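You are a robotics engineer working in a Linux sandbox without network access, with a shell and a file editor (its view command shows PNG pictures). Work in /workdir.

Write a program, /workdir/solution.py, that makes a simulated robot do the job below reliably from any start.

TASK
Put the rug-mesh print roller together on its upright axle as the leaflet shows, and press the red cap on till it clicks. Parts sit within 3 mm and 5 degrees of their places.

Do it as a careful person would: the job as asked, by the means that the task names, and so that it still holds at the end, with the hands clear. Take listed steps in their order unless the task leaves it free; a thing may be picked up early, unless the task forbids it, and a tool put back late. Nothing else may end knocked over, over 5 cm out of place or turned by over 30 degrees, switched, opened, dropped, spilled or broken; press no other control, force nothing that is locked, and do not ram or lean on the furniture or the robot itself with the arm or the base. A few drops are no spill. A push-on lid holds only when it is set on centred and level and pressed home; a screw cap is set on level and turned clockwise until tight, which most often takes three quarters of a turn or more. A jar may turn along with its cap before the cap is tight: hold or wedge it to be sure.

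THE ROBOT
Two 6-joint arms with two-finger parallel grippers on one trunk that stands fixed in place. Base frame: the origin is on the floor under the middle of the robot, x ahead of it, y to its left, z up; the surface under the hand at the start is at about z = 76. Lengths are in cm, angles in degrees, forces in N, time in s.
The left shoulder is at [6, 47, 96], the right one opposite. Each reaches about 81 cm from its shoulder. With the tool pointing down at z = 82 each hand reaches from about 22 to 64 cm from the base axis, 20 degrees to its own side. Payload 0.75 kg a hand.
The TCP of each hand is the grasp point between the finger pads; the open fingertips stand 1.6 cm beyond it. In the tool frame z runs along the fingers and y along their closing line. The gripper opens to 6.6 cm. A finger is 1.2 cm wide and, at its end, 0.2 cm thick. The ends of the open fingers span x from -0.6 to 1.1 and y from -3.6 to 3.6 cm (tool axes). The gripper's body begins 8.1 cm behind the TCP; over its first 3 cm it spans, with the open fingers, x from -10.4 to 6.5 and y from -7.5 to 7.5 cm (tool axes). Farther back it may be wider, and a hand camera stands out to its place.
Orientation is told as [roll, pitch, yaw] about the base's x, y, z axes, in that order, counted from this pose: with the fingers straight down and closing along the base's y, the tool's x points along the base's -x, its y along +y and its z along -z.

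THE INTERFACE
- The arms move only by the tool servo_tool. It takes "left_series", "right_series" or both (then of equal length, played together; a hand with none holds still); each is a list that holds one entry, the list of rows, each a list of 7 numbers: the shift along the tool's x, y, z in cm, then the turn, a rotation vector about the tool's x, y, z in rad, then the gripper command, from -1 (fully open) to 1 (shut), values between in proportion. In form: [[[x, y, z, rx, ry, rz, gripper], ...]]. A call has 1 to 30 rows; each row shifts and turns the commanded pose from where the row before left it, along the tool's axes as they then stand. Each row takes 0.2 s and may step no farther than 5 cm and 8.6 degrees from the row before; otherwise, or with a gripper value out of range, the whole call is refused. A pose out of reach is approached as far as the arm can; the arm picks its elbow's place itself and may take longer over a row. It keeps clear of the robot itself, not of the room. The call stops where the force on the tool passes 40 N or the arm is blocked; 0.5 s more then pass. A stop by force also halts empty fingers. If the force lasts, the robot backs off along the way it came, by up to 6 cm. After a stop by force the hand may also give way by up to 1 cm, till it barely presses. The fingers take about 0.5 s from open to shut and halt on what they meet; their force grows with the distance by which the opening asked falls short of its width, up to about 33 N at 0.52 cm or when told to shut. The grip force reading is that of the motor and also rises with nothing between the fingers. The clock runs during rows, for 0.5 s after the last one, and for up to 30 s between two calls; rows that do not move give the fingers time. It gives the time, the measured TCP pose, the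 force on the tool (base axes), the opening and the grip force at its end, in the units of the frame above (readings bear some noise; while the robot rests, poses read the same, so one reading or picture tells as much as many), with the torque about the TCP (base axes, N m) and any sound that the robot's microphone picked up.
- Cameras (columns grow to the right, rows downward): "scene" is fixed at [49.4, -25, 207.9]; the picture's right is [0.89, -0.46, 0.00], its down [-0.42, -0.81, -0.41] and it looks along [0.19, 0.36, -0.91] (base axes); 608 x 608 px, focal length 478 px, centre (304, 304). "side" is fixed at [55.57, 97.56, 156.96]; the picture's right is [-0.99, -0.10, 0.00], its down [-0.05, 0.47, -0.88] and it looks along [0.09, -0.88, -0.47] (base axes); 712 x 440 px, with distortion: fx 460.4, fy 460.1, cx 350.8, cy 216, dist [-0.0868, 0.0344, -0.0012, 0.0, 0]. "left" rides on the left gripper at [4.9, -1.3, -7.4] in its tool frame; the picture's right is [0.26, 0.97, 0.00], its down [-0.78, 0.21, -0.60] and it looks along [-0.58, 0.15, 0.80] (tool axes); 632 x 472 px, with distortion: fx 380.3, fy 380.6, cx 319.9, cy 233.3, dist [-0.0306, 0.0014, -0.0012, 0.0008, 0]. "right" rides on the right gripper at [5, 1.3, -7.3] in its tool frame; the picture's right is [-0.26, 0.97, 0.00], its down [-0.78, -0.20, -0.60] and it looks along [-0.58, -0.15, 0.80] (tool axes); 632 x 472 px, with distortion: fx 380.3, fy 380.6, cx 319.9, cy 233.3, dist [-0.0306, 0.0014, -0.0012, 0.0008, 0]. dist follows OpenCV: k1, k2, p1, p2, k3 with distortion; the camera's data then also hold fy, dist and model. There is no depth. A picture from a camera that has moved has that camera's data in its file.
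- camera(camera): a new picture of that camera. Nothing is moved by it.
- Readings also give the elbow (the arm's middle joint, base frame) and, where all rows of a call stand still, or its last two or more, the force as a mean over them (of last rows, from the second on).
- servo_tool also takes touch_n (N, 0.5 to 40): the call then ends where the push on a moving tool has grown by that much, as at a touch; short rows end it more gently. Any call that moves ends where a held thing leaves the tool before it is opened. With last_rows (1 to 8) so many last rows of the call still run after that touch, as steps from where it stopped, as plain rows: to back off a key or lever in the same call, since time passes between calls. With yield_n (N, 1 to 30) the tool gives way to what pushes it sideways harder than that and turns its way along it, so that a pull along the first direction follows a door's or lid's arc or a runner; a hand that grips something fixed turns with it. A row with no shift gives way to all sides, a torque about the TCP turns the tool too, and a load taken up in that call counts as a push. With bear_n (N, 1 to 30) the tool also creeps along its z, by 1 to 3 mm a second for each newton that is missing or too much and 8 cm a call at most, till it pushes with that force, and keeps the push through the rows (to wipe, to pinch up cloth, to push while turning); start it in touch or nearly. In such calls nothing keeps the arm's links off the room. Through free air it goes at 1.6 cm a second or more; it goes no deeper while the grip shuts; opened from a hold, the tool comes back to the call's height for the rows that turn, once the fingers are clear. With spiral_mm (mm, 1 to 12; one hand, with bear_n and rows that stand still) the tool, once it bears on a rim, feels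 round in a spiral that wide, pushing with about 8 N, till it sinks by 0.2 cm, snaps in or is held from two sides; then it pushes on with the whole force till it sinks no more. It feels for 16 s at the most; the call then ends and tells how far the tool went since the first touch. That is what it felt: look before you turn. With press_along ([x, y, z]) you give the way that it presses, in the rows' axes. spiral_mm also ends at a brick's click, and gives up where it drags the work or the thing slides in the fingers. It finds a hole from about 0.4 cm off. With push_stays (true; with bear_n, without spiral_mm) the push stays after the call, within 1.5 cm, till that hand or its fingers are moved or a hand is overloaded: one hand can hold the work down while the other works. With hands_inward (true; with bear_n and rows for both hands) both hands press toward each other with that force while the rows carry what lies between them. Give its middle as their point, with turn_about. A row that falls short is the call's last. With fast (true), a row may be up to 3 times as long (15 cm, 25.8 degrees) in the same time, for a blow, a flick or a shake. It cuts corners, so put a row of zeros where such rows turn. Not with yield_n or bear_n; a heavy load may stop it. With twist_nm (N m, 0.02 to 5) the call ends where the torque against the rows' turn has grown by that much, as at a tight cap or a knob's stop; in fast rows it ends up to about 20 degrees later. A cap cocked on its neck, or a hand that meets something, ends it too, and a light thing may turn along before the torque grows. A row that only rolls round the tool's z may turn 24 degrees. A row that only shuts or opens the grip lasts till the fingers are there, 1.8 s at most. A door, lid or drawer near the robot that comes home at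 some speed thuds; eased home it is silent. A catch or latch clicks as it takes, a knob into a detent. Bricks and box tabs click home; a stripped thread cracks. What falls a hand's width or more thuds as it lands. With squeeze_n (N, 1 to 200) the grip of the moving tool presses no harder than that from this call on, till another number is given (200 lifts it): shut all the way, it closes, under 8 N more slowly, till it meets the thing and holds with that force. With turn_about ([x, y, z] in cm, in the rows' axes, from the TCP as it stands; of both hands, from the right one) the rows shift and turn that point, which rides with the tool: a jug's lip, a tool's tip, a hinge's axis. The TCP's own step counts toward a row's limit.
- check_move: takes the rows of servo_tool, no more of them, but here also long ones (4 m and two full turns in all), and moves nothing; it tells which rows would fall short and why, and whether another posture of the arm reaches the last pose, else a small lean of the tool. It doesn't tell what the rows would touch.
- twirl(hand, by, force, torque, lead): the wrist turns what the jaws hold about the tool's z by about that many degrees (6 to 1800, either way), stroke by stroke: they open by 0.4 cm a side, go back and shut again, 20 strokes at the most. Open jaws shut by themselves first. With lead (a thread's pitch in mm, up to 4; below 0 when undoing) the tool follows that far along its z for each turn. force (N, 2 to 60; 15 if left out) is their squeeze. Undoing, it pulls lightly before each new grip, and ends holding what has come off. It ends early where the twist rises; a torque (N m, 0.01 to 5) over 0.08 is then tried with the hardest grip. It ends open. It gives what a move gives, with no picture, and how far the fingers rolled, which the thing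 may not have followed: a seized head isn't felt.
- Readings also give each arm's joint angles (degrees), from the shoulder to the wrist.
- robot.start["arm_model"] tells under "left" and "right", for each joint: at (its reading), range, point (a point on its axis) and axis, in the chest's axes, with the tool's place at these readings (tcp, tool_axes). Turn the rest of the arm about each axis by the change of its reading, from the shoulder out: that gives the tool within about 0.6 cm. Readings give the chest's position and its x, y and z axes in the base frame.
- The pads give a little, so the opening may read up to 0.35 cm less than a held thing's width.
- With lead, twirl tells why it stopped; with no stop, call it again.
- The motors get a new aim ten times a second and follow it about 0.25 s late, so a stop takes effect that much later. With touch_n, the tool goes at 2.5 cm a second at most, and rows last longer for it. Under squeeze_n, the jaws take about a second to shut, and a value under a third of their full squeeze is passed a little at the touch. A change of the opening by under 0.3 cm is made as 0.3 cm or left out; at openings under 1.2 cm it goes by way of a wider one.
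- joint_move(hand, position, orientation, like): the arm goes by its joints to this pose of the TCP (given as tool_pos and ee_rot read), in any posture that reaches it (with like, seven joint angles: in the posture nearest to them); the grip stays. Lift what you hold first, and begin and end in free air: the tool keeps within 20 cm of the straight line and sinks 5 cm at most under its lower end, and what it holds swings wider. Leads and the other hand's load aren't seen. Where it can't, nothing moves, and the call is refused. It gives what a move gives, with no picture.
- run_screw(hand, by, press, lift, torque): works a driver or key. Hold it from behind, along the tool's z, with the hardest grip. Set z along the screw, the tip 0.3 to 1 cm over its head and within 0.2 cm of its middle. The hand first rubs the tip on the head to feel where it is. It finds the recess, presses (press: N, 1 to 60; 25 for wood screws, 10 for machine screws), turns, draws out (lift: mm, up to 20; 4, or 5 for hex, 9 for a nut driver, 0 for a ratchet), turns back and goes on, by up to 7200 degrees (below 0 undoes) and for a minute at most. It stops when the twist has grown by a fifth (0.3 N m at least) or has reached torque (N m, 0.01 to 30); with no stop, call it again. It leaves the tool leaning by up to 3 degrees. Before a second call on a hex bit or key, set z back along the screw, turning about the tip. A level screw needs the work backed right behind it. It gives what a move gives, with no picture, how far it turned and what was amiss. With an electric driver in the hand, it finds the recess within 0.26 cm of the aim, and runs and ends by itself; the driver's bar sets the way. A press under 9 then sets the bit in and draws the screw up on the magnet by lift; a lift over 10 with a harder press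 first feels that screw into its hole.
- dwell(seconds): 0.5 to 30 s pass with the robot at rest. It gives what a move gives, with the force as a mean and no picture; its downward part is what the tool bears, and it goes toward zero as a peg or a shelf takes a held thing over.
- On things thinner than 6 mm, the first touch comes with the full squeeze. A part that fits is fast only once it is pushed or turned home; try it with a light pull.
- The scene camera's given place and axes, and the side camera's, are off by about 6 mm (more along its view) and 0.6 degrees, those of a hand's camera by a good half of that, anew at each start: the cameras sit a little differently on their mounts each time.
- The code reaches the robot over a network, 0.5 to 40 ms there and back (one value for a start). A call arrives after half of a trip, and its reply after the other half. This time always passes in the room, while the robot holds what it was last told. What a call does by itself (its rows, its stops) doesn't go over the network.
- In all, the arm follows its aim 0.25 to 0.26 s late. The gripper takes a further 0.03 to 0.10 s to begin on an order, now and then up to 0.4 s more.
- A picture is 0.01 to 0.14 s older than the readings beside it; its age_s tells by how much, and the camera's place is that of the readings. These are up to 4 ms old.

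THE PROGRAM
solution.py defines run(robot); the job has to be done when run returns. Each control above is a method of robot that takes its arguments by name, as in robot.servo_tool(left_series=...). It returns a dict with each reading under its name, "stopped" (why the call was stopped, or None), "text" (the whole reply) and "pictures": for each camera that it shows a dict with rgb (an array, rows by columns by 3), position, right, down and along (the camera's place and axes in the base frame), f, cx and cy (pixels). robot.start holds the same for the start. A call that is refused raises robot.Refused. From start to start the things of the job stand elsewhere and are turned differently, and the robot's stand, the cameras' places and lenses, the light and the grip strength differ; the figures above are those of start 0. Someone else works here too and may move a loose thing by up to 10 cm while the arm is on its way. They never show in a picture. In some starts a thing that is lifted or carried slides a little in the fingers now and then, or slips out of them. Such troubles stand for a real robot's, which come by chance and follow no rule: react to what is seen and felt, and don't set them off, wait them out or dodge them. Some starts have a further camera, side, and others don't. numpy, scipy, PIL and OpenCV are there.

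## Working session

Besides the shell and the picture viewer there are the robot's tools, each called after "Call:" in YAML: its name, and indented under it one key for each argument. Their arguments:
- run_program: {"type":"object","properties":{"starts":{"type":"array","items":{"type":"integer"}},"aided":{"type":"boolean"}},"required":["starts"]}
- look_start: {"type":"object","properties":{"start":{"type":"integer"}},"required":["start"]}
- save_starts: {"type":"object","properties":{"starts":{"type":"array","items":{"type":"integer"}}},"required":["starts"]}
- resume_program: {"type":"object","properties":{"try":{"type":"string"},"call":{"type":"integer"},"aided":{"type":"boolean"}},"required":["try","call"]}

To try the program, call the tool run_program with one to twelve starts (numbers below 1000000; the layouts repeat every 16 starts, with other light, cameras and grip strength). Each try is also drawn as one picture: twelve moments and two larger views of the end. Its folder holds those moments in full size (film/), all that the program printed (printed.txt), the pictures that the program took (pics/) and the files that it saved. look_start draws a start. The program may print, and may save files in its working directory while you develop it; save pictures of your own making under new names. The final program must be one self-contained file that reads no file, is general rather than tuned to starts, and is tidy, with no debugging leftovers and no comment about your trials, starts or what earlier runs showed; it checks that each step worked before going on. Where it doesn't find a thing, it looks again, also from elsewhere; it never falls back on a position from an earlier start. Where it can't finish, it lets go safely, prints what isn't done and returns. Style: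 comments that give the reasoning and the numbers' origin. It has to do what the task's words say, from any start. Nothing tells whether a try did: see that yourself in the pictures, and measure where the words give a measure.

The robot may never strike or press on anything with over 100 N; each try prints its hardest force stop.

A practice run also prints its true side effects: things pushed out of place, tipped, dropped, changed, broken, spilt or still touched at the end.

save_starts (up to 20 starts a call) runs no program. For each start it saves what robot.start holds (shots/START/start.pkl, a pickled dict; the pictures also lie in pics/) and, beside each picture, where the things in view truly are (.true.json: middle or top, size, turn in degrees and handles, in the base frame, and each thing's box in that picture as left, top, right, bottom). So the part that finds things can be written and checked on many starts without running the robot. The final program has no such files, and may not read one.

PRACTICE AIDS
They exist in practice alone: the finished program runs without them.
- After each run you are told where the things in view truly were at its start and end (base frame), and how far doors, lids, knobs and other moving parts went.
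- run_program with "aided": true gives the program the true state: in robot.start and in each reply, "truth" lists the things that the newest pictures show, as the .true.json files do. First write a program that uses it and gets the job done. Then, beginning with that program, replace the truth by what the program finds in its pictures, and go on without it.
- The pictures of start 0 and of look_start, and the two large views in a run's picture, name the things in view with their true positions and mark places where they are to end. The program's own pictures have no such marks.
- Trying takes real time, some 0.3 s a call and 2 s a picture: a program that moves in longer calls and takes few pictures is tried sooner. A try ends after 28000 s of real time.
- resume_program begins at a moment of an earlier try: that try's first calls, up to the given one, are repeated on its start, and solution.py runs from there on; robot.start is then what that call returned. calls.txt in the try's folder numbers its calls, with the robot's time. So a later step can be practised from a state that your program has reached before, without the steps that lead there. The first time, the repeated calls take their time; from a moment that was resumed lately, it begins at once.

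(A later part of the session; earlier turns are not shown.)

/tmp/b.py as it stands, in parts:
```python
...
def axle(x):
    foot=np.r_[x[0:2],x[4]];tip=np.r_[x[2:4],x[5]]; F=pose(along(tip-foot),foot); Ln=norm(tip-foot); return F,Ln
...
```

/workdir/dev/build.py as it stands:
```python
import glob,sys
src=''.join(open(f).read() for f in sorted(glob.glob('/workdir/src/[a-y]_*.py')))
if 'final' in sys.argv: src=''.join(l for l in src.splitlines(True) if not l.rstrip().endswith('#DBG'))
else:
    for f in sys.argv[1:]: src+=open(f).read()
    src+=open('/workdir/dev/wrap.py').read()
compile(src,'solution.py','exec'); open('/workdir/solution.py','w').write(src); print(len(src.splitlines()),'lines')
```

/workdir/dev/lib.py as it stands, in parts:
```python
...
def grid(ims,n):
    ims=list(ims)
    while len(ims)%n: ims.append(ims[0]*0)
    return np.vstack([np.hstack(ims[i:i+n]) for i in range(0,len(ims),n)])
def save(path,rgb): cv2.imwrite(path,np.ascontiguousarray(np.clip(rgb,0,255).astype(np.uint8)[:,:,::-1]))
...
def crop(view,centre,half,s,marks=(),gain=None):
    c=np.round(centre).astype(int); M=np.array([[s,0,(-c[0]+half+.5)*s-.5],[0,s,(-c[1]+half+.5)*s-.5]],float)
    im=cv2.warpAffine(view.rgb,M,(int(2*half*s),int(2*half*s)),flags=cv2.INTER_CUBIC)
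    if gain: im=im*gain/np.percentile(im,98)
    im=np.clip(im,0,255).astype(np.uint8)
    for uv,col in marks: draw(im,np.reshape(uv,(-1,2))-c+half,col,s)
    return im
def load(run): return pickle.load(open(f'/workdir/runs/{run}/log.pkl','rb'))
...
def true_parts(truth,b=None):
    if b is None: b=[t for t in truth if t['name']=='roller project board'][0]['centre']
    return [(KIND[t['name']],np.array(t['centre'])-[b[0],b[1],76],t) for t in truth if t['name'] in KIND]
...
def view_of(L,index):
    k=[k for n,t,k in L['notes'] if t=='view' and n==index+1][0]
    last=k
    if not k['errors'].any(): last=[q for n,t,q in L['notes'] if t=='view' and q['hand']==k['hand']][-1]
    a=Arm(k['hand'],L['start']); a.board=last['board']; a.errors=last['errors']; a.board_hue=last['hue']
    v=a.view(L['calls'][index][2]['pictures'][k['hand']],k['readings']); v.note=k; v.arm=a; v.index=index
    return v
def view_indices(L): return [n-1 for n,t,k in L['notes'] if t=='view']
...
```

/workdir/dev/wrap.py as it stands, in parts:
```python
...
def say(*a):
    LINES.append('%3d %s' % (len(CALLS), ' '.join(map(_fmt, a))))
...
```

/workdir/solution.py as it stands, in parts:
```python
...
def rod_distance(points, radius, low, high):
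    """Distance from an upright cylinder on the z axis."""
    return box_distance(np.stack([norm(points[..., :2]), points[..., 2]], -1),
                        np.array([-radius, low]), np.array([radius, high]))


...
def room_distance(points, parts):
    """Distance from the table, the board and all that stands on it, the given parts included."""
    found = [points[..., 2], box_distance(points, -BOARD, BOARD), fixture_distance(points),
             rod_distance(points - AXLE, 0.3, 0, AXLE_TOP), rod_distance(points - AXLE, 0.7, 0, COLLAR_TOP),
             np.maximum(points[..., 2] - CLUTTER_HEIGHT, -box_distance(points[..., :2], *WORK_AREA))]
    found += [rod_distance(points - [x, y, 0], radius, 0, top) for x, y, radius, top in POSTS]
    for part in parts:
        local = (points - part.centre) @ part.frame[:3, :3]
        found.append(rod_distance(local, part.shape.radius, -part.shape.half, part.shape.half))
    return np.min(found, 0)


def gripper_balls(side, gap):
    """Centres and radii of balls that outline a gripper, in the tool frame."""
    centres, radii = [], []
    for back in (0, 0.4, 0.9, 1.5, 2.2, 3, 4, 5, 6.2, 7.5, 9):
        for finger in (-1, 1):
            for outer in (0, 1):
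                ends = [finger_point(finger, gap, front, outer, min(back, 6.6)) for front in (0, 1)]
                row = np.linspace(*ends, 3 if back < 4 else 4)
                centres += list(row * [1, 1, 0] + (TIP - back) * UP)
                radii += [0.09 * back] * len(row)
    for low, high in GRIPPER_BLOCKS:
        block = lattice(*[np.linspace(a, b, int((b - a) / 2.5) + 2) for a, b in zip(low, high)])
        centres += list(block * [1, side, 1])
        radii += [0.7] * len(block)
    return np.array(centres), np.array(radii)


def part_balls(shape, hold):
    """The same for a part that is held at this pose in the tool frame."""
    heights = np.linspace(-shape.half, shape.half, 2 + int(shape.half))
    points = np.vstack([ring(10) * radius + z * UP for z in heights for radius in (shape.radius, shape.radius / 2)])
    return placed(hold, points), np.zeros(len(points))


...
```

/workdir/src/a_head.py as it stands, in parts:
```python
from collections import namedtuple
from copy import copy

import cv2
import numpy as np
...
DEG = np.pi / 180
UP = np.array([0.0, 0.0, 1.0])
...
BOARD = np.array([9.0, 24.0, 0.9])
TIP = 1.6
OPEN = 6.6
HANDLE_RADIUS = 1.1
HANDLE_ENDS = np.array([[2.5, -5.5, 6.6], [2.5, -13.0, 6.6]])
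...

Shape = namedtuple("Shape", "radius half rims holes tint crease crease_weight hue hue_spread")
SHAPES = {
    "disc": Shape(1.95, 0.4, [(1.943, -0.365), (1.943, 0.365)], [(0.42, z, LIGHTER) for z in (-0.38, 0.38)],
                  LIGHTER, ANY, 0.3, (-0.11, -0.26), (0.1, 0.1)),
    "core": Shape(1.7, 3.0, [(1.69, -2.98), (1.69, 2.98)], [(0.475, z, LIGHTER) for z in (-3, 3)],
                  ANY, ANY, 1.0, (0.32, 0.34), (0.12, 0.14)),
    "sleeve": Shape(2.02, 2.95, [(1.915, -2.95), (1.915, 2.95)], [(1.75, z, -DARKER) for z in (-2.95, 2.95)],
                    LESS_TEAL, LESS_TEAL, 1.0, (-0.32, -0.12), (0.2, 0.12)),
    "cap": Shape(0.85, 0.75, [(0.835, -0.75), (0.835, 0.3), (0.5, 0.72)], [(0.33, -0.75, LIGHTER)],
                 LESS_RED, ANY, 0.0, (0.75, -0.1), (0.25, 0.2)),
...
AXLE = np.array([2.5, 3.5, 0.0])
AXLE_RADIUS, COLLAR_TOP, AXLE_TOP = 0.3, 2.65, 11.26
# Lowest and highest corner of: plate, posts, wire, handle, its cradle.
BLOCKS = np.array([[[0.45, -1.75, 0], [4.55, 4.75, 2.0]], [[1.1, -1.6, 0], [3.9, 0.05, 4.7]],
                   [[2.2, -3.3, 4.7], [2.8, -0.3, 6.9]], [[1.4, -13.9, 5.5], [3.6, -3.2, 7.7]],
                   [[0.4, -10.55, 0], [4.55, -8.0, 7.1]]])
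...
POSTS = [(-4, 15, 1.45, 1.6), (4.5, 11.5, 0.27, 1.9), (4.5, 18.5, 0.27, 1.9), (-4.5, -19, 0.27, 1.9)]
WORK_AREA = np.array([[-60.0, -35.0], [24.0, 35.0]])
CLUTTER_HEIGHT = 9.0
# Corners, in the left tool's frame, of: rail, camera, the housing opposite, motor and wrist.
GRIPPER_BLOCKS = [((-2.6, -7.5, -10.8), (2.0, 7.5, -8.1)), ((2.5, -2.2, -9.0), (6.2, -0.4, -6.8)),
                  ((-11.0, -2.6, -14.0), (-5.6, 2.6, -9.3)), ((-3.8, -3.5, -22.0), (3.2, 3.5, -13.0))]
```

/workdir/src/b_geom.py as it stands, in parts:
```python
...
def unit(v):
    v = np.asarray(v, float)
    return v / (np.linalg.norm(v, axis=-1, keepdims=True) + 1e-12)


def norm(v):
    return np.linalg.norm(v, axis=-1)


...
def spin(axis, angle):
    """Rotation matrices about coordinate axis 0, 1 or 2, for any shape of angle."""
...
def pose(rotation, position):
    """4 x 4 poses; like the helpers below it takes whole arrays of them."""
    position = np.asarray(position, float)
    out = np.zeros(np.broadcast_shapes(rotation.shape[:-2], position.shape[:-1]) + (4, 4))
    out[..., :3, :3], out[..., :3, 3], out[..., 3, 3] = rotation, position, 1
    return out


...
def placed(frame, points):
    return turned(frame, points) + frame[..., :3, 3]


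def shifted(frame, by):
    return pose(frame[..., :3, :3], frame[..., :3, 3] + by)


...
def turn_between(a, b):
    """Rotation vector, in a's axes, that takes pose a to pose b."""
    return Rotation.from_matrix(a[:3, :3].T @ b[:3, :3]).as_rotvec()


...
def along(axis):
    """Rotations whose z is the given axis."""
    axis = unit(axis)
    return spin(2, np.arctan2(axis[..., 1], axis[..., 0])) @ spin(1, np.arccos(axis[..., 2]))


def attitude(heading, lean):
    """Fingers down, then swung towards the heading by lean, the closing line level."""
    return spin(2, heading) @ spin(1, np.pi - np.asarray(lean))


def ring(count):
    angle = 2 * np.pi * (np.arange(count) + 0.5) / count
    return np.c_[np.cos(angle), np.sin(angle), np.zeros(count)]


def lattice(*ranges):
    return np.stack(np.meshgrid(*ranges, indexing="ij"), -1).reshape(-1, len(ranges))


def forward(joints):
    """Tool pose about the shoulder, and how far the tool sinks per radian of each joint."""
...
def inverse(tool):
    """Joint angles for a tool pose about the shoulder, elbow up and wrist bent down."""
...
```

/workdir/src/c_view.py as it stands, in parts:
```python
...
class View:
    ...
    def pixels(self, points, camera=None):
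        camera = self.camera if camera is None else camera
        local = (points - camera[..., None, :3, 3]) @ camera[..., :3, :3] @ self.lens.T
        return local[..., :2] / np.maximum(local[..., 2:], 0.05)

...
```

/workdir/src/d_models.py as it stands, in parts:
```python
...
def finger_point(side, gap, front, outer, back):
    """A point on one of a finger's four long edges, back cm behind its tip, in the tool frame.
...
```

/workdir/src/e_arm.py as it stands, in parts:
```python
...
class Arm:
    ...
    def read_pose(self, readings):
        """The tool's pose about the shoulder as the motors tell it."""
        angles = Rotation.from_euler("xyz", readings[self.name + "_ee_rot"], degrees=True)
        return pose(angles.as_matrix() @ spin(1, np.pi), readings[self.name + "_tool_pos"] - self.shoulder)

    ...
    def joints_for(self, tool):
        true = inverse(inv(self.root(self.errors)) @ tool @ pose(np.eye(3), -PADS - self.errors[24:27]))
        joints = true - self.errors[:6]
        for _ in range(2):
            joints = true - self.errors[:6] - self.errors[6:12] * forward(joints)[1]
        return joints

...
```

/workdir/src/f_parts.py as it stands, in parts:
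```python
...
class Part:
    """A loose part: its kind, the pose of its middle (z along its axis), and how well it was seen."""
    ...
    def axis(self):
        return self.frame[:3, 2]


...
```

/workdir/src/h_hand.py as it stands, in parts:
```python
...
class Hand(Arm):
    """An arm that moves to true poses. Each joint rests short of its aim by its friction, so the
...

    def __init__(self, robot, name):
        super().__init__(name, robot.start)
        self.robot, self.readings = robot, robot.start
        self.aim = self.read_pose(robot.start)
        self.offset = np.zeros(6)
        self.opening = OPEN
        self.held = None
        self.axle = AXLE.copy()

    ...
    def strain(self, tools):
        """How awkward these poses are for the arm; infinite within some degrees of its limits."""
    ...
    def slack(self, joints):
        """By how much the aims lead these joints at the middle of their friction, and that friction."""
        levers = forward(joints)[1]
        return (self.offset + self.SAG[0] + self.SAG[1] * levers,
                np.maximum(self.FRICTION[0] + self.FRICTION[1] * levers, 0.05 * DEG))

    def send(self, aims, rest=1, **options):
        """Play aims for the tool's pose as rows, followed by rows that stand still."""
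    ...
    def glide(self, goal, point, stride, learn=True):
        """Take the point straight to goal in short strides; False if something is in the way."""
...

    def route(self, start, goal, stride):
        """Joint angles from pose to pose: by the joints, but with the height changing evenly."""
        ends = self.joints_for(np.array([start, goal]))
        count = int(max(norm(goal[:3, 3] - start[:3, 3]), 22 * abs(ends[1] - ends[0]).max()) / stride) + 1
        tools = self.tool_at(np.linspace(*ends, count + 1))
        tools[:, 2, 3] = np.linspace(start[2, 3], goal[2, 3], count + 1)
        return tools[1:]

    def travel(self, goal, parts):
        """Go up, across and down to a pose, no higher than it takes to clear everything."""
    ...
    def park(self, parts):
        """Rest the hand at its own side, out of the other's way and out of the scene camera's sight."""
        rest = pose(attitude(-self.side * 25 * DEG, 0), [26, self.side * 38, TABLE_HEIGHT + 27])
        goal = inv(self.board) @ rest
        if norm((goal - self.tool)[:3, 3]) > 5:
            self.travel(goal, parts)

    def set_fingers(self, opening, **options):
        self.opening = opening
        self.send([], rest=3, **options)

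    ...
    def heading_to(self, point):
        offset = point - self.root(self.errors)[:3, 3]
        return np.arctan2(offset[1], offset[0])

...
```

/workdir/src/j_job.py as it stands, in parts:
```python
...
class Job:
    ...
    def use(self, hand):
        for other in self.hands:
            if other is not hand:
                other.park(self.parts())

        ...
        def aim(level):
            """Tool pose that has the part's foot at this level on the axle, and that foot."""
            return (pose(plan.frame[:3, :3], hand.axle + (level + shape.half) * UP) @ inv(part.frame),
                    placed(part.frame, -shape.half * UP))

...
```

View /workdir/runs/007_start3/film.png

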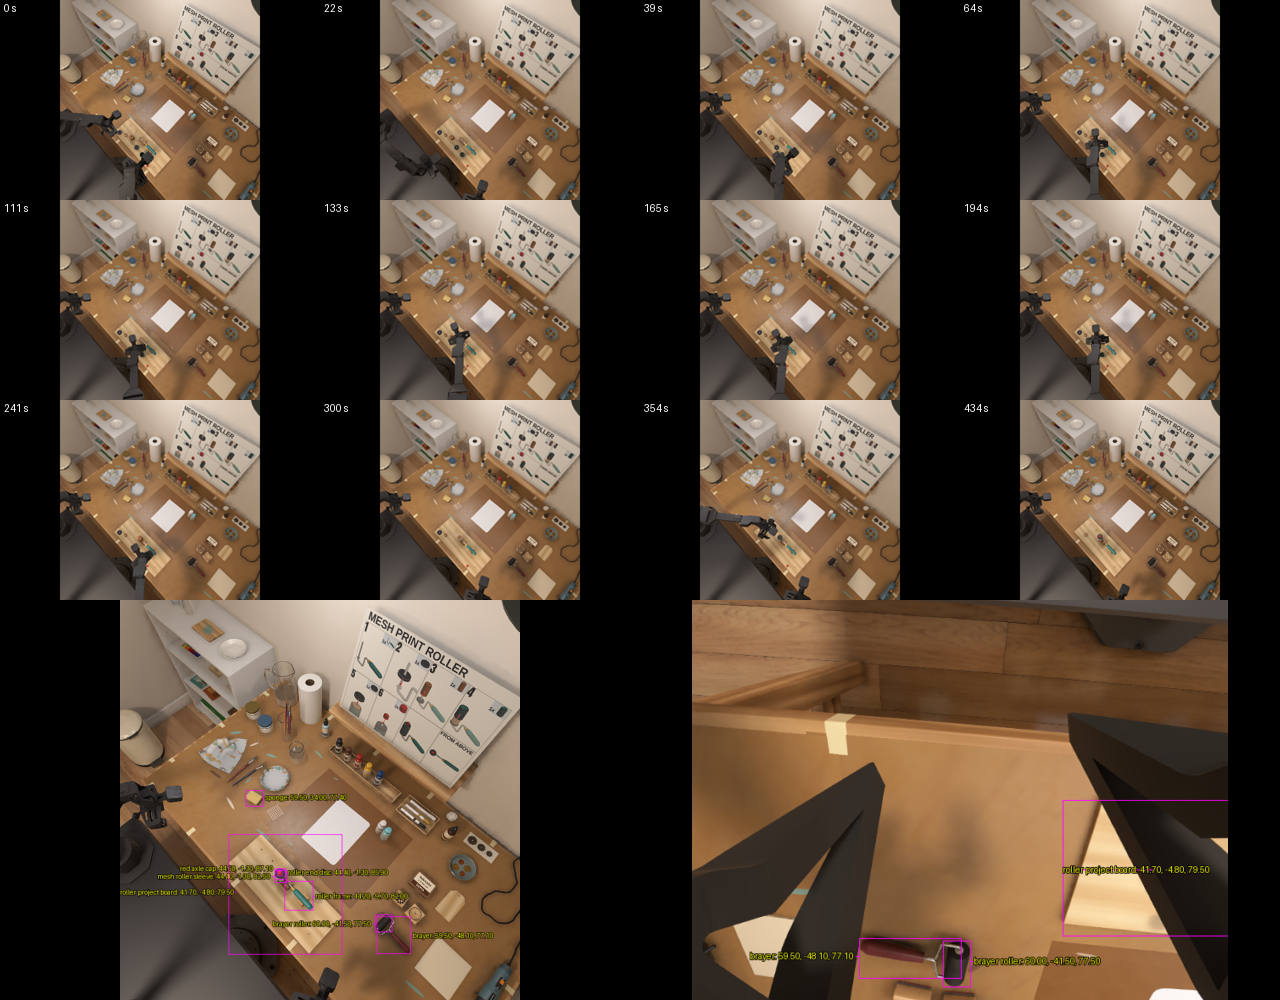

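```bash
cd /workdir && cat runs/007_start3/printed.txt | tail -30; python - <<'E'
exec(open('/workdir/dev/lib.py').read())
for n in range(16):
    T=json.load(open(f'/workdir/shots/{n}/pics/000_scene.true.json')); T=T if isinstance(T,list) else T['things']
    b=[t for t in T if t['name']=='roller project board'][0]['centre']
    print(n,b[:2],*['%s(%.1f,%.1f,%.1f|%d)'%(k,*c,t['tilt']) for k,c,t in true_parts(T)])
E
```

```text
357 calls 357 pics 67 real 833.59 cpu 79.32
0 [41.5, 5.0] disc(8.2,14.9,1.3|0) core(-2.6,-2.5,3.9|0) sleeve(-5.8,9.5,3.9|0) disc(7.9,-3.4,1.3|0) cap(4.6,-23.0,1.6|0)
1 [41.5, 5.0] disc(3.9,7.7,1.3|0) core(-8.8,-8.4,3.9|0) sleeve(-11.3,11.2,3.4|14) disc(-1.9,-23.6,1.3|0) cap(5.7,-17.9,1.6|0)
2 [41.5, -5.0] disc(7.4,-0.8,1.3|0) core(-6.3,-8.0,3.9|0) sleeve(6.9,26.3,3.4|14) disc(-6.7,-0.8,1.3|0) cap(-8.9,18.2,1.6|0)
3 [41.5, -5.0] disc(-6.0,20.2,1.3|0) core(-1.6,9.2,3.9|0) sleeve(-4.7,-6.7,3.9|0) disc(-4.1,1.2,1.3|0) cap(-7.4,-14.7,1.6|0)
4 [41.5, -5.0] disc(8.9,11.9,1.3|0) core(10.7,-3.6,3.0|0) sleeve(10.8,25.0,3.0|0) disc(-10.7,9.0,0.9|15) cap(-7.9,0.9,1.6|0)
5 [41.5, 5.0] disc(11.0,13.0,0.4|0) core(4.0,8.8,3.9|0) sleeve(-5.6,8.2,3.9|0) disc(9.3,-1.7,1.2|25) cap(-7.3,-15.9,1.6|0)
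6 [36.5, 0.0] disc(11.0,6.0,0.4|0) core(-1.2,11.7,3.9|0) sleeve(8.2,-7.7,3.9|0) disc(-5.7,5.9,1.3|0) cap(-7.2,-18.4,1.6|0)
7 [41.5, 0.0] disc(-9.6,3.1,1.1|22) core(-7.6,-6.3,3.9|0) sleeve(14.1,-10.1,2.0|90) disc(-5.6,9.2,1.3|0) cap(0.9,-17.1,1.6|0)
8 [41.5, -5.0] disc(7.8,13.0,1.3|0) core(-2.1,7.5,3.9|0) sleeve(5.4,22.2,3.9|0) disc(-9.5,3.4,1.1|23) cap(-2.5,-7.3,1.6|0)
9 [41.5, 5.0] disc(8.6,14.6,1.3|0) core(-5.9,4.0,3.9|0) sleeve(-1.2,12.9,3.9|0) disc(7.6,-11.3,1.3|0) cap(0.8,-25.9,0.7|0)
10 [36.5, 0.0] disc(-2.5,-20.1,1.3|0) core(8.3,4.0,3.9|0) sleeve(-6.9,-14.0,3.9|0) disc(-10.3,-4.1,0.9|16) cap(-1.1,2.2,1.6|0)
11 [41.5, 5.0] disc(-10.1,14.4,1.0|17) core(-1.7,-1.0,3.9|0) sleeve(-8.2,-14.7,3.9|0) disc(-3.3,8.3,1.3|0) cap(-10.5,-20.8,0.7|0)
12 [46.5, 10.0] disc(-10.9,7.0,0.9|14) core(7.8,4.5,3.9|0) sleeve(-7.8,-2.5,3.9|0) disc(-8.0,-25.4,0.9|16) cap(-10.6,-9.0,0.7|0)
13 [36.5, 0.0] disc(1.9,-20.3,1.3|0) core(15.2,9.2,1.7|90) sleeve(7.1,-7.4,3.9|0) disc(-6.7,0.2,1.3|0) cap(7.4,3.9,1.6|0)
14 [41.5, -5.0] disc(-10.7,20.2,0.9|15) core(-1.7,-8.3,3.9|0) sleeve(7.2,22.7,3.9|0) disc(-3.3,2.8,1.3|0) cap(-10.4,-4.6,0.8|86)
15 [36.5, 0.0] disc(10.1,-9.8,1.0|18) core(15.3,13.2,1.7|90) sleeve(-7.7,8.7,3.9|0) disc(-2.7,0.8,1.3|0) cap(-1.6,6.0,1.6|0)
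```

```bash
cd /workdir && grep -n "joint_move\|check_move" dev/*.py | head; python - <<'E'
exec(open('/workdir/dev/lib.py').read())
L=load('007_start3')
r=L['calls'][344][2]; print([k for k in r]); print(r.get('heard'), r['stopped'])
print([ (i,c[2].get('heard')) for i,c in enumerate(L['calls']) if 'heard' in c[2]['text']])
print(L['calls'][5][0], list(L['calls'][5][2]))
L=load('008_start0')
import collections
for i,c in enumerate(L['calls']):
    ex=[l for l in c[2]['text'].split('\n') if not l.startswith(('left','right','time_s','chest'))]
    if ex: print(i,ex)
E
tail -20 runs/008_start0/notes.txt
```

```text
['stopped', 'text', 'time_s', 'left_tool_pos', 'left_ee_rot', 'left_contact_force', 'left_mean force', 'left_torque', 'left_finger_gap', 'left_grip_force', 'left_joint angles', 'left_elbow', 'right_tool_pos', 'right_ee_rot', 'right_contact_force', 'right_mean force', 'right_torque', 'right_finger_gap', 'right_grip_force', 'right_joint angles', 'right_elbow', "right joints allow a turn about the tool's z of", 'chest position', 'chest axes', 'heard', 'pictures']
snap None
[(344, 'snap')]
camera ['stopped', 'text', 'taken', 'pictures']
171 ['stops so far: 1, the hardest at 40 N', 'stopped in row 13 (right hand): the force on the tool passed its limit at 40 N (the readings are from after the stop); the commanded pose is now the measured one']
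166   fine [0.21 0.12 0.01 0.84 0.49 0.71] [-0.76 -1.04 -1.53 -1.74 0.42 -0.57]
171   coarse [0.27 0.10 0.20 1.24 0.86] [0.66 -0.08 -1.42 0.32 -0.92] [1.72 -12.04 8.35]
Traceback (most recent call last):
  File "solution.py", line 1272, in run
    try: _run(_Logged(robot))
         ~~~~^^^^^^^^^^^^^^^^
  File "solution.py", line 1235, in run
    hand.travel(pose(attitude(hand.heading_to(p), 22 * DEG), p), [])
    ~~~~~~~~~~~^^^^^^^^^^^^^^^^^^^^^^^^^^^^^^^^^^^^^^^^^^^^^^^^^^^^^
  File "solution.py", line 864, in travel
    self.follow(self.joints_for(np.concatenate([part for leg in legs for part in (leg, leg[-1:])][:-1])))
    ~~~~~~~~~~~^^^^^^^^^^^^^^^^^^^^^^^^^^^^^^^^^^^^^^^^^^^^^^^^^^^^^^^^^^^^^^^^^^^^^^^^^^^^^^^^^^^^^^^^^^
  File "solution.py", line 792, in follow
    self.send(forward(path + sag + friction * leads[1:])[0])
    ~~~~~~~~~^^^^^^^^^^^^^^^^^^^^^^^^^^^^^^^^^^^^^^^^^^^^^^^
  File "solution.py", line 776, in send
    raise Trouble("the %s arm was stopped: %s" % (self.name, self.readings["stopped"]))
<run_path>.Trouble: the right arm was stopped: stopped in row 13 (right hand): the force on the tool passed its limit at 40 N (the readings are from after the stop); the commanded pose is now the measured one

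172 calls 172 pics 0 real 289.07 cpu 2.47
```

```bash
cd /workdir && python - <<'E'
import re
s=open('src/h_hand.py').read()
s=s.replace('''    def __init__(self, robot, name):''','''    STIFFNESS = np.array([4.3, 4.3, 4.3, 1.4, 1.4, 1.4]) * 100 / DEG

    def __init__(self, robot, name):''').replace(''' * DEG

    STIFFNESS''',''' * DEG
    STIFFNESS''')
s=s.replace('''    def route(self''','''    def press(self, tool, force):
        """Hold a pose, with each aim ahead by what its joint gives when the tool bears down."""
        joints = self.joints_for(tool)
        self.send([forward(joints + self.slack(joints)[0] + force * forward(joints)[1] / self.STIFFNESS)[0]], rest=2)

    def route(self''')
open('src/h_hand.py','w').write(s)
E
cat > dev/exp6.py <<'E'

def run(robot):
    job = Job(robot)
    for hand in job.hands:
        hand.board = pose(np.eye(3), [41.5, 5, 76]); hand.park([])
    def lead(hand): return (inverse(hand.aim) - hand.joints - hand.slack(hand.joints)[0]) / DEG
    def jm(hand, aim):
        rot = Rotation.from_matrix(aim[:3, :3] @ spin(1, np.pi)).as_euler("xyz", degrees=True)
        hand.readings = robot.joint_move(hand=hand.name, position=(aim[:3, 3] + hand.shoulder).tolist(), orientation=rot.tolist(),
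                                         like=hand.readings[hand.name + "_joint angles"])
        hand.aim = aim
        say('   text', [l for l in hand.readings['text'].split('\n') if not l.startswith(('left', 'right', 'chest'))])
    for hand in job.hands:
        job.use(hand)
        for p, turn, lean in (([48 - 41.5, hand.side * 27 - 5 + (9 if hand.side > 0 else 0), 6], 0, 22), ([48 - 41.5, hand.side * 27 - 5 + (9 if hand.side > 0 else 0), 6], 25, 35)):
            p = np.array(p)
            goal = pose(attitude(hand.heading_to(p) + turn * DEG, lean * DEG), p)
            hand.travel(shifted(goal, 8 * UP), [])
            say('arrive', lead(hand), hand.offset / DEG)
            jm(hand, shifted(hand.aim, [0, 0, 0])); say('same', lead(hand))
            hand.send([], rest=3); say('rest', lead(hand))
            jm(hand, shifted(hand.aim, [2, 1, 2])); say('up', lead(hand))
            hand.send([], rest=3); say('rest', lead(hand))
            hand.send([shifted(hand.aim, [-2, -1, -2])], rest=2); say('back', lead(hand))
            hand.set_fingers(0)
            hand.travel(shifted(goal, -2 * UP), [])
            tip = placed(hand.tool, TIP * UP)
            went = hand.glide(tip * [1, 1, 0] - 2 * UP, TIP * UP, 0.3, False)
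            say('touch', went, placed(hand.tool, TIP * UP), lead(hand), hand.readings[hand.name + '_contact_force'])
            tool = hand.tool
            for force in (0, 6, 12, 18, 24, 30, 15, 0):
                hand.press(tool, force)
                say('press', force, (hand.tool - tool)[:3, 3], turn_between(tool, hand.tool) / DEG, hand.readings[hand.name + '_contact_force'], hand.readings[hand.name + '_torque'])
            hand.travel(shifted(goal, 3 * UP), [])
        try:
            hand.send([shifted(hand.aim, -12 * UP)], touch_n=6)
        except Trouble as t: say(t)
        hand.aim = hand.read_pose(hand.readings); say('stopped', hand.tool[:3, 3], lead(hand))
        hand.send([], rest=3); say('rest', hand.tool[:3, 3], lead(hand))
        hand.send([shifted(hand.aim, 6 * UP)], rest=2); say('up', hand.tool[:3, 3], lead(hand))
        hand.send([shifted(hand.aim, -1 * UP)], rest=2); say('down', hand.tool[:3, 3], lead(hand))
        jm(hand, hand.aim); say('jm', hand.tool[:3, 3], lead(hand))
        hand.set_fingers(OPEN)
E
python dev/build.py dev/exp6.py
```

```text
1296 lines
```

Call:
run_program:
  starts: [0]
  aided: true

```text
start 0: the program ran to its end; ended at 146 s after 118 calls; force stops 0; side effects: none; picture: runs/009_start0/film.png
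truly, at the start (base frame, cm): roller end disc middle [49.7, 19.9, 77.3], turned -86.0 degrees; wooden roller core middle [38.9, 2.5, 79.9], turned 146.0 degrees; mesh roller sleeve middle [35.7, 14.5, 79.9], turned 132.0 degrees; roller end disc middle [49.4, 1.6, 77.3], turned -95.0 degrees; red axle cap middle [46.1, -18.0, 77.6], turned 160.0 degrees; roller frame middle [44.0, 0.2, 82.0], turned -90.0 degrees; roller project board middle [41.5, 5.0, 79.5], turned -90.0 degrees
truly, at the end (base frame, cm): roller end disc middle [49.7, 19.9, 77.3], turned -86.0 degrees; wooden roller core middle [38.9, 2.5, 79.9], turned 146.0 degrees; mesh roller sleeve middle [35.7, 14.5, 79.9], turned 132.0 degrees; roller end disc middle [49.4, 1.6, 77.3], turned -95.0 degrees; red axle cap middle [46.1, -18.0, 77.6], turned 160.0 degrees; brayer roller middle [60.0, -31.5, 77.5], turned to 0.3 degrees (shut 0.0, open 360.0); brayer middle [59.5, -38.1, 77.1], turned 86.0 degrees; roller frame middle [44.0, 0.2, 82.0], turned -90.0 degrees; gear stamp middle [71.5, -30.5, 77.3], turned -86.0 degrees; clock stamp middle [71.0, -38.0, 77.3], turned -97.0 degrees; roller project board middle [41.5, 5.0, 79.5], turned -90.0 degrees; canvas panel middle [64.0, -57.0, 76.2], turned -90.0 degrees; sepia ink pad lid middle [82.4, -33.5, 77.6], turned to -0.0 degrees (shut 0.0, open 170.0); sepia ink pad middle [82.7, -33.5, 76.7], turned -90.0 degrees; sponge middle [59.5, 44.0, 77.4]; craft mat middle [75.3, 6.0, 76.0], its own corners [[55.0, 31.3, 76.0], [55.0, -19.2, 76.0], [95.6, -19.2, 76.0], [95.6, 31.2, 76.0]], 100% lying open
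truly, parts that move: brayer roller turns from 0 (shut) to 360 (open) degrees: 0.3 at the start, 0.3 to 0.3 on the way, 0.3 at the end; sepia ink pad lid turns from 0 (shut) to 170 (open) degrees: -0 at the start, -0 to -0 on the way, -0 at the end; teal paint flip lid turns from 0 (shut) to 160 (open) degrees: -0 at the start, -0 to -0 on the way, -0 at the end
118 calls 118 pics 0 real 133.47 cpu 1.27
```

```bash
cd /workdir && cat runs/009_start0/notes.txt | cut -c1-260
```

```text
  3 arrive [0.31 0.67 -0.44 0.10 -0.05 -0.27] [0.18 0.02 -0.37 1.15 -0.20 -0.51]
  4    text (time_s: 8.1)
  4 same [0.20 -0.11 -0.42 -1.12 0.31 0.24]
  5 rest [0.21 -0.12 -0.43 -1.29 0.43 0.39]
  6    text (time_s: 10.1)
  6 up [0.09 0.07 -1.13 -1.46 0.67 0.93]
  7 rest [0.03 -0.09 -0.83 -1.27 0.53 0.74]
  8 back [-0.38 -1.17 0.14 -1.25 0.53 0.27]
 17 touch False [7.12 31.30 0.37] [-0.01 1.61 0.05 -0.36 -1.18 0.75] (-11.20 4.30 29.20)
 18 press 0 [-0.03 0.01 0.05] [-0.01 0.00 -0.28] (-6.50 -0.40 10.70) (0.02 0.03 0.01)
 19 press 6 [-0.04 -0.00 0.04] [-0.14 0.10 -0.09] (-3.40 1.80 10.60) (-0.04 -0.07 -0.04)
 20 press 12 [-0.03 -0.00 0.03] [-0.04 0.10 -0.09] (-2.60 0.40 17.80) (-0.01 0.10 0.03)
 21 press 18 [-0.02 0.02 0.01] [0.12 0.10 -0.18] (1.40 -0.60 21.70) (0.13 0.27 -0.02)
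 22 press 24 [-0.01 0.03 0.00] [0.06 0.10 -0.09] (2.00 -0.50 27.40) (0.09 0.30 -0.04)
 23 press 30 [-0.00 0.03 -0.02] [0.16 0.10 -0.09] (2.30 -1.70 33.50) (0.16 0.38 -0.11)
 24 press 15 [-0.03 0.00 0.02] [-0.10 0.30 0.00] (-2.20 1.10 18.10) (-0.08 -0.23 -0.01)
 25 press 0 [-0.03 -0.01 0.05] [-0.19 0.31 -0.46] (-6.50 1.30 9.30) (0.07 0.04 0.01)
 27 arrive [-0.29 -0.66 0.22 0.10 0.05 -0.27] [-0.18 -0.28 -0.75 0.32 0.27 -0.20]
 28    text (time_s: 35.6)
 28 same [-0.32 -0.64 0.21 0.13 0.06 -0.33]
 29 rest [-0.30 -0.64 0.22 0.13 0.05 -0.31]
 30    text (time_s: 37.6)
 30 up [0.26 -0.30 -0.72 -0.23 0.25 0.36]
 31 rest [0.25 -0.29 -0.62 -0.07 0.20 0.27]
 32 back [0.04 -0.56 -0.00 -0.56 0.10 0.53]
 44 touch False [7.60 31.24 0.03] [0.47 1.28 0.32 2.27 -0.92 -1.46] (-14.90 4.10 24.40)
 45 press 0 [-0.05 -0.01 0.05] [-0.27 0.00 -0.65] (-7.00 2.30 4.70) (-0.03 0.03 0.02)
 46 press 6 [-0.04 -0.02 0.05] [-0.29 0.10 -0.40] (-2.90 1.60 6.20) (0.07 -0.07 0.00)
 47 press 12 [-0.04 -0.02 0.03] [-0.24 0.00 -0.32] (-4.30 2.60 11.50) (0.17 -0.16 0.08)
 48 press 18 [-0.02 -0.03 0.01] [-0.35 0.10 -0.49] (-5.40 3.50 18.10) (-0.05 -0.02 -0.13)
 49 press 24 [0.00 -0.02 0.00] [-0.19 0.10 -0.40] (-1.70 -0.30 21.50) (0.27 -0.12 0.23)
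 50 press 30 [0.00 -0.02 -0.01] [-0.09 0.10 -0.40] (-3.50 2.90 22.90) (0.32 -0.28 0.10)
 51 press 15 [-0.02 -0.03 0.04] [-0.08 0.30 -0.24] (-1.80 1.40 11.00) (0.19 -0.23 0.08)
 52 press 0 [-0.04 -0.00 0.05] [-0.19 0.30 -0.40] (-2.80 1.50 0.90) (0.05 -0.12 0.06)
 54 the left arm was stopped: stopped in row 3 (left hand): the force on the tool changed by as much as was asked; the commanded pose now lies on the row's line, as far along as the tool got
 54 stopped [6.71 30.68 1.41] [-0.09 0.72 0.65 0.01 0.07 -0.52]
 55 rest [6.72 30.68 1.41] [-0.16 0.74 0.68 0.18 0.24 -0.60]
 56 up [6.35 30.82 6.75] [-0.20 0.10 0.33 1.15 0.39 -1.49]
 57 down [6.80 30.69 6.88] [-0.19 1.44 0.49 0.39 0.30 -1.01]
 58    text (time_s: 72.3)
 58 jm [6.61 30.78 6.16] [-0.21 0.46 0.53 0.43 0.33 -1.16]
 61 arrive [0.15 0.86 -0.83 -0.10 -0.05 0.19] [0.00 0.39 -1.22 -0.68 0.61 0.00]
 62    text (time_s: 81.1)
 62 same [0.14 -0.52 0.11 0.85 -0.50 -0.01]
 63 rest [0.16 -0.57 0.18 0.78 -0.52 0.16]
 64    text (time_s: 83.1)
 64 up [0.17 -0.40 -0.10 0.96 -0.36 -0.06]
 65 rest [0.15 -0.47 0.01 0.97 -0.40 -0.08]
 66 back [0.14 -1.65 1.16 0.85 -0.91 0.00]
 76 touch False [7.46 -31.59 0.42] [0.14 1.25 0.57 0.10 -0.28 0.05] (-5.80 -2.80 24.90)
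 77 press 0 [-0.01 -0.01 0.03] [-0.10 -0.00 0.00] (-5.70 -2.90 13.40) (-0.17 0.29 -0.01)
 78 press 6 [0.00 -0.01 0.01] [-0.10 -0.10 0.00] (-4.70 -1.70 20.30) (-0.26 0.52 -0.02)
 79 press 12 [-0.01 -0.01 0.00] [-0.10 -0.00 0.00] (-11.00 -5.40 23.60) (-0.03 0.16 -0.02)
 80 press 18 [-0.02 -0.01 -0.02] [0.06 -0.00 -0.09] (-7.10 -2.80 29.60) (-0.15 0.38 -0.01)
 81 press 24 [-0.01 -0.01 -0.03] [0.06 -0.00 -0.09] (-3.20 -1.40 33.50) (-0.12 0.29 -0.03)
 82 press 30 [-0.01 -0.01 -0.04] [-0.04 -0.00 -0.09] (-6.00 -1.60 35.60) (-0.08 0.06 0.05)
 83 press 15 [-0.03 -0.01 0.01] [-0.04 -0.00 -0.09] (-0.40 -1.70 20.20) (0.00 0.08 0.01)
 84 press 0 [-0.03 -0.02 0.05] [-0.10 -0.10 0.00] (-5.00 -2.50 9.40) (-0.04 0.08 0.03)
 86 arrive [-0.14 -0.69 0.29 0.10 -0.05 -0.12] [0.00 -0.44 -0.63 -0.05 0.14 0.00]
 87    text (time_s: 109.4)
 87 same [-0.11 -0.67 0.28 0.18 0.00 -0.00]
 88 rest [-0.10 -0.65 0.25 0.16 0.01 0.02]
 89    text (time_s: 111.4)
 89 up [0.28 0.66 -1.05 -0.02 0.48 0.16]
 90 rest [0.26 0.58 -0.89 0.15 0.31 0.06]
 91 back [-0.28 -0.61 0.37 0.67 -0.02 -0.71]
103 touch False [7.38 -31.27 0.46] [0.10 1.55 -0.66 -1.14 -0.37 0.91] (-17.10 -8.10 22.40)
104 press 0 [0.16 -0.05 0.07] [0.27 -0.40 0.24] (-2.00 -0.30 3.50) (0.06 0.08 0.08)
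105 press 6 [0.19 -0.10 0.03] [0.42 -0.40 0.16] (2.10 -0.20 4.80) (-0.11 -0.03 -0.01)
106 press 12 [0.20 -0.10 0.03] [0.36 -0.10 0.08] (0.80 2.10 4.90) (-0.01 -0.21 -0.17)
107 press 18 [0.19 -0.12 -0.00] [0.52 -0.40 0.16] (3.10 1.30 13.10) (0.00 -0.08 0.14)
108 press 24 [0.20 -0.12 -0.02] [0.57 -0.30 0.24] (1.50 0.20 20.30) (0.05 -0.04 0.01)
109 press 30 [0.22 -0.11 -0.02] [0.58 -0.00 0.82] (-2.60 0.70 20.20) (0.04 -0.23 -0.28)
110 press 15 [0.19 -0.11 0.01] [0.57 -0.20 0.24] (-2.50 -0.50 11.20) (-0.09 -0.12 -0.19)
111 press 0 [0.23 -0.05 0.06] [0.36 -0.20 0.08] (3.30 0.20 -0.50) (-0.05 -0.01 0.03)
113 the right arm was stopped: stopped in row 3 (right hand): the force on the tool changed by as much as was asked; the commanded pose now lies on the row's line, as far along as the tool got
113 stopped [6.99 -31.79 1.77] [-0.11 0.89 0.26 -0.70 0.08 0.57]
114 rest [6.93 -31.82 1.80] [-0.11 1.00 0.31 0.86 0.08 -1.20]
115 up [6.53 -31.98 7.38] [-0.11 0.87 -0.47 -0.02 0.24 -0.01]
116 down [6.73 -31.85 7.42] [-0.17 2.19 -0.41 0.73 0.05 -1.04]
117    text (time_s: 144.8)
117 jm [6.52 -31.90 6.19] [-0.14 0.53 -0.43 -1.05 0.24 0.94]
118 calls 118 pics 0 real 133.47 cpu 1.27
```

```bash
cd /workdir && cp -r src tmp/src_v1 && cat > src/g_room.py <<'E'


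# ---------------------------------------------------------------- clearances

def box_distance(points, low, high):
    beyond = np.maximum(low - points, points - high)
    return norm(np.maximum(beyond, 0)) + np.minimum(beyond.max(-1), 0)


def rod_distance(points, radius, low, high):
    """Distance from an upright cylinder on the z axis."""
    return box_distance(np.stack([norm(points[..., :2]), points[..., 2]], -1),
                        np.array([-radius, low]), np.array([radius, high]))


def fixture_distance(points):
    nearest = np.clip(points, HANDLE_ENDS.min(0), HANDLE_ENDS.max(0))
    return np.min([box_distance(points, *block) for block in BLOCKS] + [norm(points - nearest) - HANDLE_RADIUS], 0)


def room_distance(points, parts):
    """Distance from the table, the board and all that stands on it, the given parts included."""
    found = [points[..., 2], box_distance(points, -BOARD, BOARD), fixture_distance(points),
             rod_distance(points - AXLE, AXLE_RADIUS, 0, AXLE_TOP),
             rod_distance(points - AXLE, COLLAR_RADIUS, 0, COLLAR_TOP),
             np.maximum(points[..., 2] - CLUTTER_HEIGHT, -box_distance(points[..., :2], *WORK_AREA))]
    found += [rod_distance(points - [x, y, 0], radius, 0, top) for x, y, radius, top in POSTS]
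    for part in parts:
        local = (points - part.centre) @ part.frame[:3, :3]
        found.append(rod_distance(local, part.shape.radius, -part.shape.half, part.shape.half))
    return np.min(found, 0)


@lru_cache(maxsize=None)
def gripper_balls(side, gap):
    """Centres and radii of balls that outline a gripper, in the tool frame.

    They lie so close that the axle, the thinnest thing about, cannot pass between them.
    """
    centres, radii = [], []
    for back in (0, 0.4, 0.9, 1.5, 2.2, 3, 4, 5, 6.2, 7.5, 9):
        for finger in (-1, 1):
            for outer in (0, 1):
                ends = [finger_point(finger, gap, front, outer, min(back, 6.6)) for front in (0, 1)]
                row = np.linspace(*ends, 3 if back < 4 else 4)
                centres += list(row * [1, 1, 0] + (TIP - back) * UP)
                radii += [0.07 * back] * len(row)
    for low, high, radius in GRIPPER_BLOCKS:
        low, high = np.add(low, 0.65 * radius), np.subtract(high, 0.65 * radius)
        block = lattice(*[np.linspace(a, b, int((b - a) / (2 * radius)) + 2) for a, b in zip(low, high)])
        centres += list(block * [1, side, 1])
        radii += [radius] * len(block)
    return np.array(centres), np.array(radii)


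def part_balls(shape, hold):
    """The same for a part that is held at this pose in the tool frame."""
    heights = np.linspace(-shape.half, shape.half, 2 + int(shape.half))
    points = np.vstack([ring(10) * radius + z * UP for z in heights for radius in (shape.radius, shape.radius / 2)])
    return placed(hold, points), np.zeros(len(points))


def clearance(balls, tools, parts):
    centres, radii = balls
    points = centres @ np.swapaxes(tools[..., :3, :3], -1, -2) + tools[..., None, :3, 3]
    return (room_distance(points, parts) - radii).min(-1)
E
cat > src/i_plan.py <<'E'


# ---------------------------------------------------------------- choosing grips

HEADINGS = np.arange(0, 360, 7.5) * DEG
RISES = np.array([0.4, 0.9, 1.5, 2.2, 3, 4, 5, 6.5, 8])
# Angles between the fingers and a part's axis. With a positive one the camera looks at the
# part from the side and sees the axle under it; the others serve only to move a part.
LEANS = np.array([22, 30, 14, 38, 45, 52, 60, 75, 90, 5, -5, -14, -22, -30, -38, -45, -60, -75, -90]) * DEG
# Costs are in the units of Hand.strain. Each further pick of a part is a further risk.
AWKWARD, STAND_DOWN, LAY_DOWN = 6, 4, 10

Grip = namedtuple("Grip", "cost hold width")
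Grasp = namedtuple("Grasp", "cost hand tool opening width way_out direct")
Landing = namedtuple("Landing", "cost tool drop")


def across(shape, lean, raised=0.0):
    """A part's pose in the tool frame when it is gripped across, the fingers leaning against its axis."""
    back = 0.5 * abs(np.sin(lean))
    # The fingertips' lower corners stay a little above a flat part's foot. A tall part is taken
    # above its middle, so that it hangs and the camera sees both its ends.
    lowest = back * np.cos(lean) + 0.48 * abs(np.sin(lean))
    height = 0.8 if shape.half > 2 else shape.spare - shape.half + lowest
    rotation = attitude(0, lean)
    return inv(pose(rotation, (height + raised) * UP - (TIP - back) * rotation[:, 2]))


def grips(kind):
    shape = SHAPES[kind]
    for lean in LEANS:
        for raised in (0, 1.2, -0.8) if shape.half > 2 else (0, 0.2):
            cost = min(((lean / DEG - 22) / 25) ** 2, 1.5) + 1.5 * (raised != 0)
            yield Grip(cost, across(shape, lean, raised), 2 * shape.radius)
            if kind == "cap":
                yield Grip(cost, across(shape, lean, raised) @ FLIP, 2 * shape.radius)
    if kind == "cap":
        for way in (-1, 1):
            yield Grip(2, pose(along([0, way, 0]), (TIP - 0.5) * UP), 2 * shape.half)


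def tightness(room):
    return np.where(room > 0.12, 8 * np.maximum(0.55 - room, 0), np.inf)


def landings(hand, part, up, seat, parts, lift=8, drops=0.5):
    """Ways round, best first, to lower a held part from lift cm up till its middle is at seat.

    up is the direction in the tool frame that is to point upwards. Where the gripper has no
    room that far down, it lets go up to drops cm above.
    """
    rotations = spin(2, HEADINGS[::2] if drops < 1 else HEADINGS) @ along(up).T
    tools = pose(rotations, seat - rotations @ part.centre)
    cost = (hand.strain(tools) + hand.strain(shifted(tools, lift * UP))) / 2
    good = np.argsort(cost)[:min(16, np.isfinite(cost).sum())]
    drop = np.r_[0, RISES]
    balls = gripper_balls(hand.side, 2 * part.shape.radius + 1.0)
    room = clearance(balls, shifted(tools[good, None], (drop + 0.4 * (drop == 0))[:, None] * UP), parts)
    room[:, 0] = np.where(clearance(balls, tools[good], parts) > 0.05, room[:, 0], 0)
    room = np.minimum.accumulate(room[:, ::-1], 1)[:, ::-1]
    total = cost[good, None] + tightness(room - 0.2 * (drop > 0)) + np.where(drop <= drops, 0.7 * drop, np.inf)
    found = [Landing(row.min(), tools[k], drop[row.argmin()]) for k, row in zip(good, total) if row.min() < np.inf]
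    return sorted(found, key=lambda option: option.cost)


def lean_of(part):
    """The angle between the fingers and a held part's axis, signed as in LEANS."""
    return np.arctan2(-part.axis[0], -part.axis[2]) if abs(part.axis[1]) < 0.5 else np.pi


def onto_axle(hand, part, height, parts):
    """The best way to lower a held part over the axle to its seat at this height, or None."""
    # Pressing the cap from far aside would load the wrist too much.
    if not 7 * DEG < lean_of(part) < (42 if part.kind == "cap" else 56) * DEG:
        return None
    lift = AXLE_TOP + HOVER + part.shape.half - height
    found = landings(hand, part, part.axis, AXLE + height * UP, parts, lift, 0 if part.kind == "cap" else 5)
    return found[0] if found else None


def onto_board(hand, part, parts, hands, upright, count):
    """Ways to put a held part down, standing or lying, at some free spots from which a hand gets to the axle."""
    shape = part.shape
    up = part.axis if upright else -unit(UP - part.axis[2] * part.axis)
    if up[2] > -0.45 or (part.kind == "disc" and not upright):
        return []
    spots = lattice(np.arange(-6, 6.1, 1.5), np.arange(-21, 21.1, 1.5), [0])
    column = spots[:, None] + np.array([1.6, 3, 6])[:, None] * UP
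    width = (shape.radius if upright else np.hypot(shape.radius, shape.half)) + 1.2
    around = column[:, :, None] + np.vstack([0 * UP, ring(8) * width / 2, ring(16) * width])
    spots = spots[room_distance(around, parts).min((1, 2)) > 0.55]
    crowd = np.maximum(7 - room_distance(spots + 8 * UP, parts), 0)
    spots = spots + (BOARD[2] + (shape.half if upright else shape.radius)) * UP

    def easiest(hand, points, up):
        rotations = spin(2, HEADINGS[::3]) @ along(up).T
        return hand.strain(pose(rotations, points[..., None, :] - rotations @ part.centre)).min(-1)

    usual = across(shape, 25 * DEG)[:3, 2]
    again = np.min([easiest(other, spots, usual) + easiest(other, AXLE + 13 * UP, usual) for other in hands], 0)
    cost = again + easiest(hand, spots, up) + 0.4 * crowd + 0.02 * spots[:, 0] ** 2
    found = []
    for _ in range(count):
        if np.isfinite(cost).any():
            spot = spots[cost.argmin()]
            ways = landings(hand, part, up, spot, parts)
            found += [way._replace(cost=(way.cost + cost.min()) / 2) for way in (ways[:1] if upright else ways[::2])]
            cost[norm(spots - spot) < 4] = np.inf
    return sorted(found, key=lambda option: option.cost)


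def approach(hand, part, grip, tool, others):
    """The cheapest opening and way in for a grip: straight down, or along the fingers."""
    best = Grasp(np.inf, hand, tool, None, grip.width, None, False)
    for extra, play in ((0, 1.4), (0.6, 0.7)):
        balls = gripper_balls(hand.side, grip.width + play)
        if best.cost <= extra or clearance(balls, tool, others) < 0.05:
            continue
        for further, way in ((0, UP), (0.3, -tool[:3, 2])):
            path = shifted(tool, np.r_[0, RISES][:, None] * way)
            room = min(clearance(balls, path[1:], others).min(), 0.25 + clearance(balls, path, [part]).min())
            cost = extra + further + tightness(room)
            if cost < best.cost and clearance(part_balls(part.shape, grip.hold), path[2:], others).min() > -0.1:
                best = best._replace(cost=cost, opening=grip.width + play, way_out=way)
    return best


def choose_grasp(hands, part, others, height=None, takers=None, limit=40):
    """The best grasp of a part, or None. With its seat's height, one that goes straight there is preferred."""
    frames = part.frame @ pose(spin(2, HEADINGS), np.zeros(3))
    if part.kind != "cap":
        frames = np.concatenate([frames, frames @ FLIP])
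    options, onward, best = [], {}, None
    for hand in takers or hands:
        for number, grip in enumerate(grips(part.kind)):
            tools = frames @ inv(grip.hold)
            cost = grip.cost + hand.strain(tools) + 0.3 * hand.strain(shifted(tools, 9 * UP))
            lean = lean_of(Part(part.kind, grip.hold)) / DEG
            least = 0 if height and 7 < lean < 56 else STAND_DOWN if abs(lean) < 62 else LAY_DOWN
            options += [(cost[k] + least, cost[k], hand, number, grip, tools[k])
                        for k in np.nonzero((tools[:, 2, 2] < -0.45) & (cost < limit))[0]]

    def carry_on(hand, held):
        direct = height and onto_axle(hand, held, height, others)
        if direct and direct.cost < AWKWARD:
            return direct.cost, True
        for upright, cost in ((True, STAND_DOWN), (False, LAY_DOWN)):
            for way in onto_board(hand, held, others, hands, upright, 2):
                return cost + way.cost, False
        return np.inf, False

    for least, cost, hand, number, grip, tool in sorted(options, key=lambda option: option[0]):
        if least >= limit:
            break
        if cost + onward.get((hand, number), [0])[0] >= limit:
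            continue
        grasp = approach(hand, part, grip, tool, others)
        if least + grasp.cost < limit:
            if (hand, number) not in onward:
                onward[hand, number] = carry_on(hand, Part(part.kind, grip.hold))
            further, direct = onward[hand, number]
            if cost + grasp.cost + further < limit:
                limit = cost + grasp.cost + further
                best = grasp._replace(cost=limit, direct=direct)
    return best
E
python - <<'E'
s=open('/workdir/src/a_head.py').read()
s=s.replace("from copy import copy\n","from copy import copy\nfrom functools import lru_cache\n")
s=s.replace('"radius half rims','"radius half spare rims').replace('Shape(1.95, 0.4, [','Shape(1.95, 0.4, 0.15, [').replace('Shape(1.7, 3.0, [','Shape(1.7, 3.0, 0, [').replace('Shape(2.02, 2.95, [','Shape(2.02, 2.95, 0, [').replace('Shape(0.85, 0.75, [','Shape(0.85, 0.75, 0.35, [')
s=s.replace("AXLE_RADIUS, COLLAR_TOP, AXLE_TOP = 0.3, 2.65, 11.26","AXLE_RADIUS, AXLE_TOP, COLLAR_RADIUS, COLLAR_TOP = 0.3, 11.26, 0.71, 2.65\nHOVER = 2.6\nFLIP = np.diag([-1.0, 1, -1, 1])")
i=s.index('GRIPPER_BLOCKS')
s=s[:i]+'''GRIPPER_BLOCKS = [((-2.6, -7.5, -10.8), (2.0, 7.5, -8.1), 0.7), ((2.5, -2.2, -9.0), (6.2, -0.4, -6.8), 0.8),
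                  ((-11.0, -2.6, -14.0), (-5.6, 2.6, -9.3), 0.8), ((-3.8, -3.5, -22.0), (3.2, 3.5, -13.0), 1.5)]
'''
open('/workdir/src/a_head.py','w').write(s)
print(s[s.index('HANDLE_RADIUS'):][:200])
E
python - <<'E'
exec(open('/workdir/dev/lib.py').read())
L=load('007_start3')
I=view_indices(L)
ims=[]
def boxpts(lo,hi):
    P=[]
    for ax in range(3):
        for a in (0,1):
            for b in (0,1):
                p=np.zeros((40,3)); o=[i for i in range(3) if i!=ax]
                p[:,ax]=np.linspace(lo[ax],hi[ax],40); p[:,o[0]]=(lo,hi)[a][o[0]]; p[:,o[1]]=(lo,hi)[b][o[1]]; P.append(p)
    return np.vstack(P)
P=np.vstack([boxpts(*b) for b in BLOCKS])
for i in (I[3],I[4],I[11],I[12]):
    v=view_of(L,i); c=v.pixels(np.array([[2.5,-4,5.]]))[0]
    ims.append(crop(v,c,150,2,[(v.pixels(P),(255,0,255))]))
save('/workdir/tmp/a.png',grid(ims,2))
E
```

```text
HANDLE_RADIUS = 1.1
HANDLE_ENDS = np.array([[2.5, -5.5, 6.6], [2.5, -13.0, 6.6]])
PADS = np.array([0.35, 0, 0])

# How red, green and blue change on the way out of a body; all zeros stands for any cha
```

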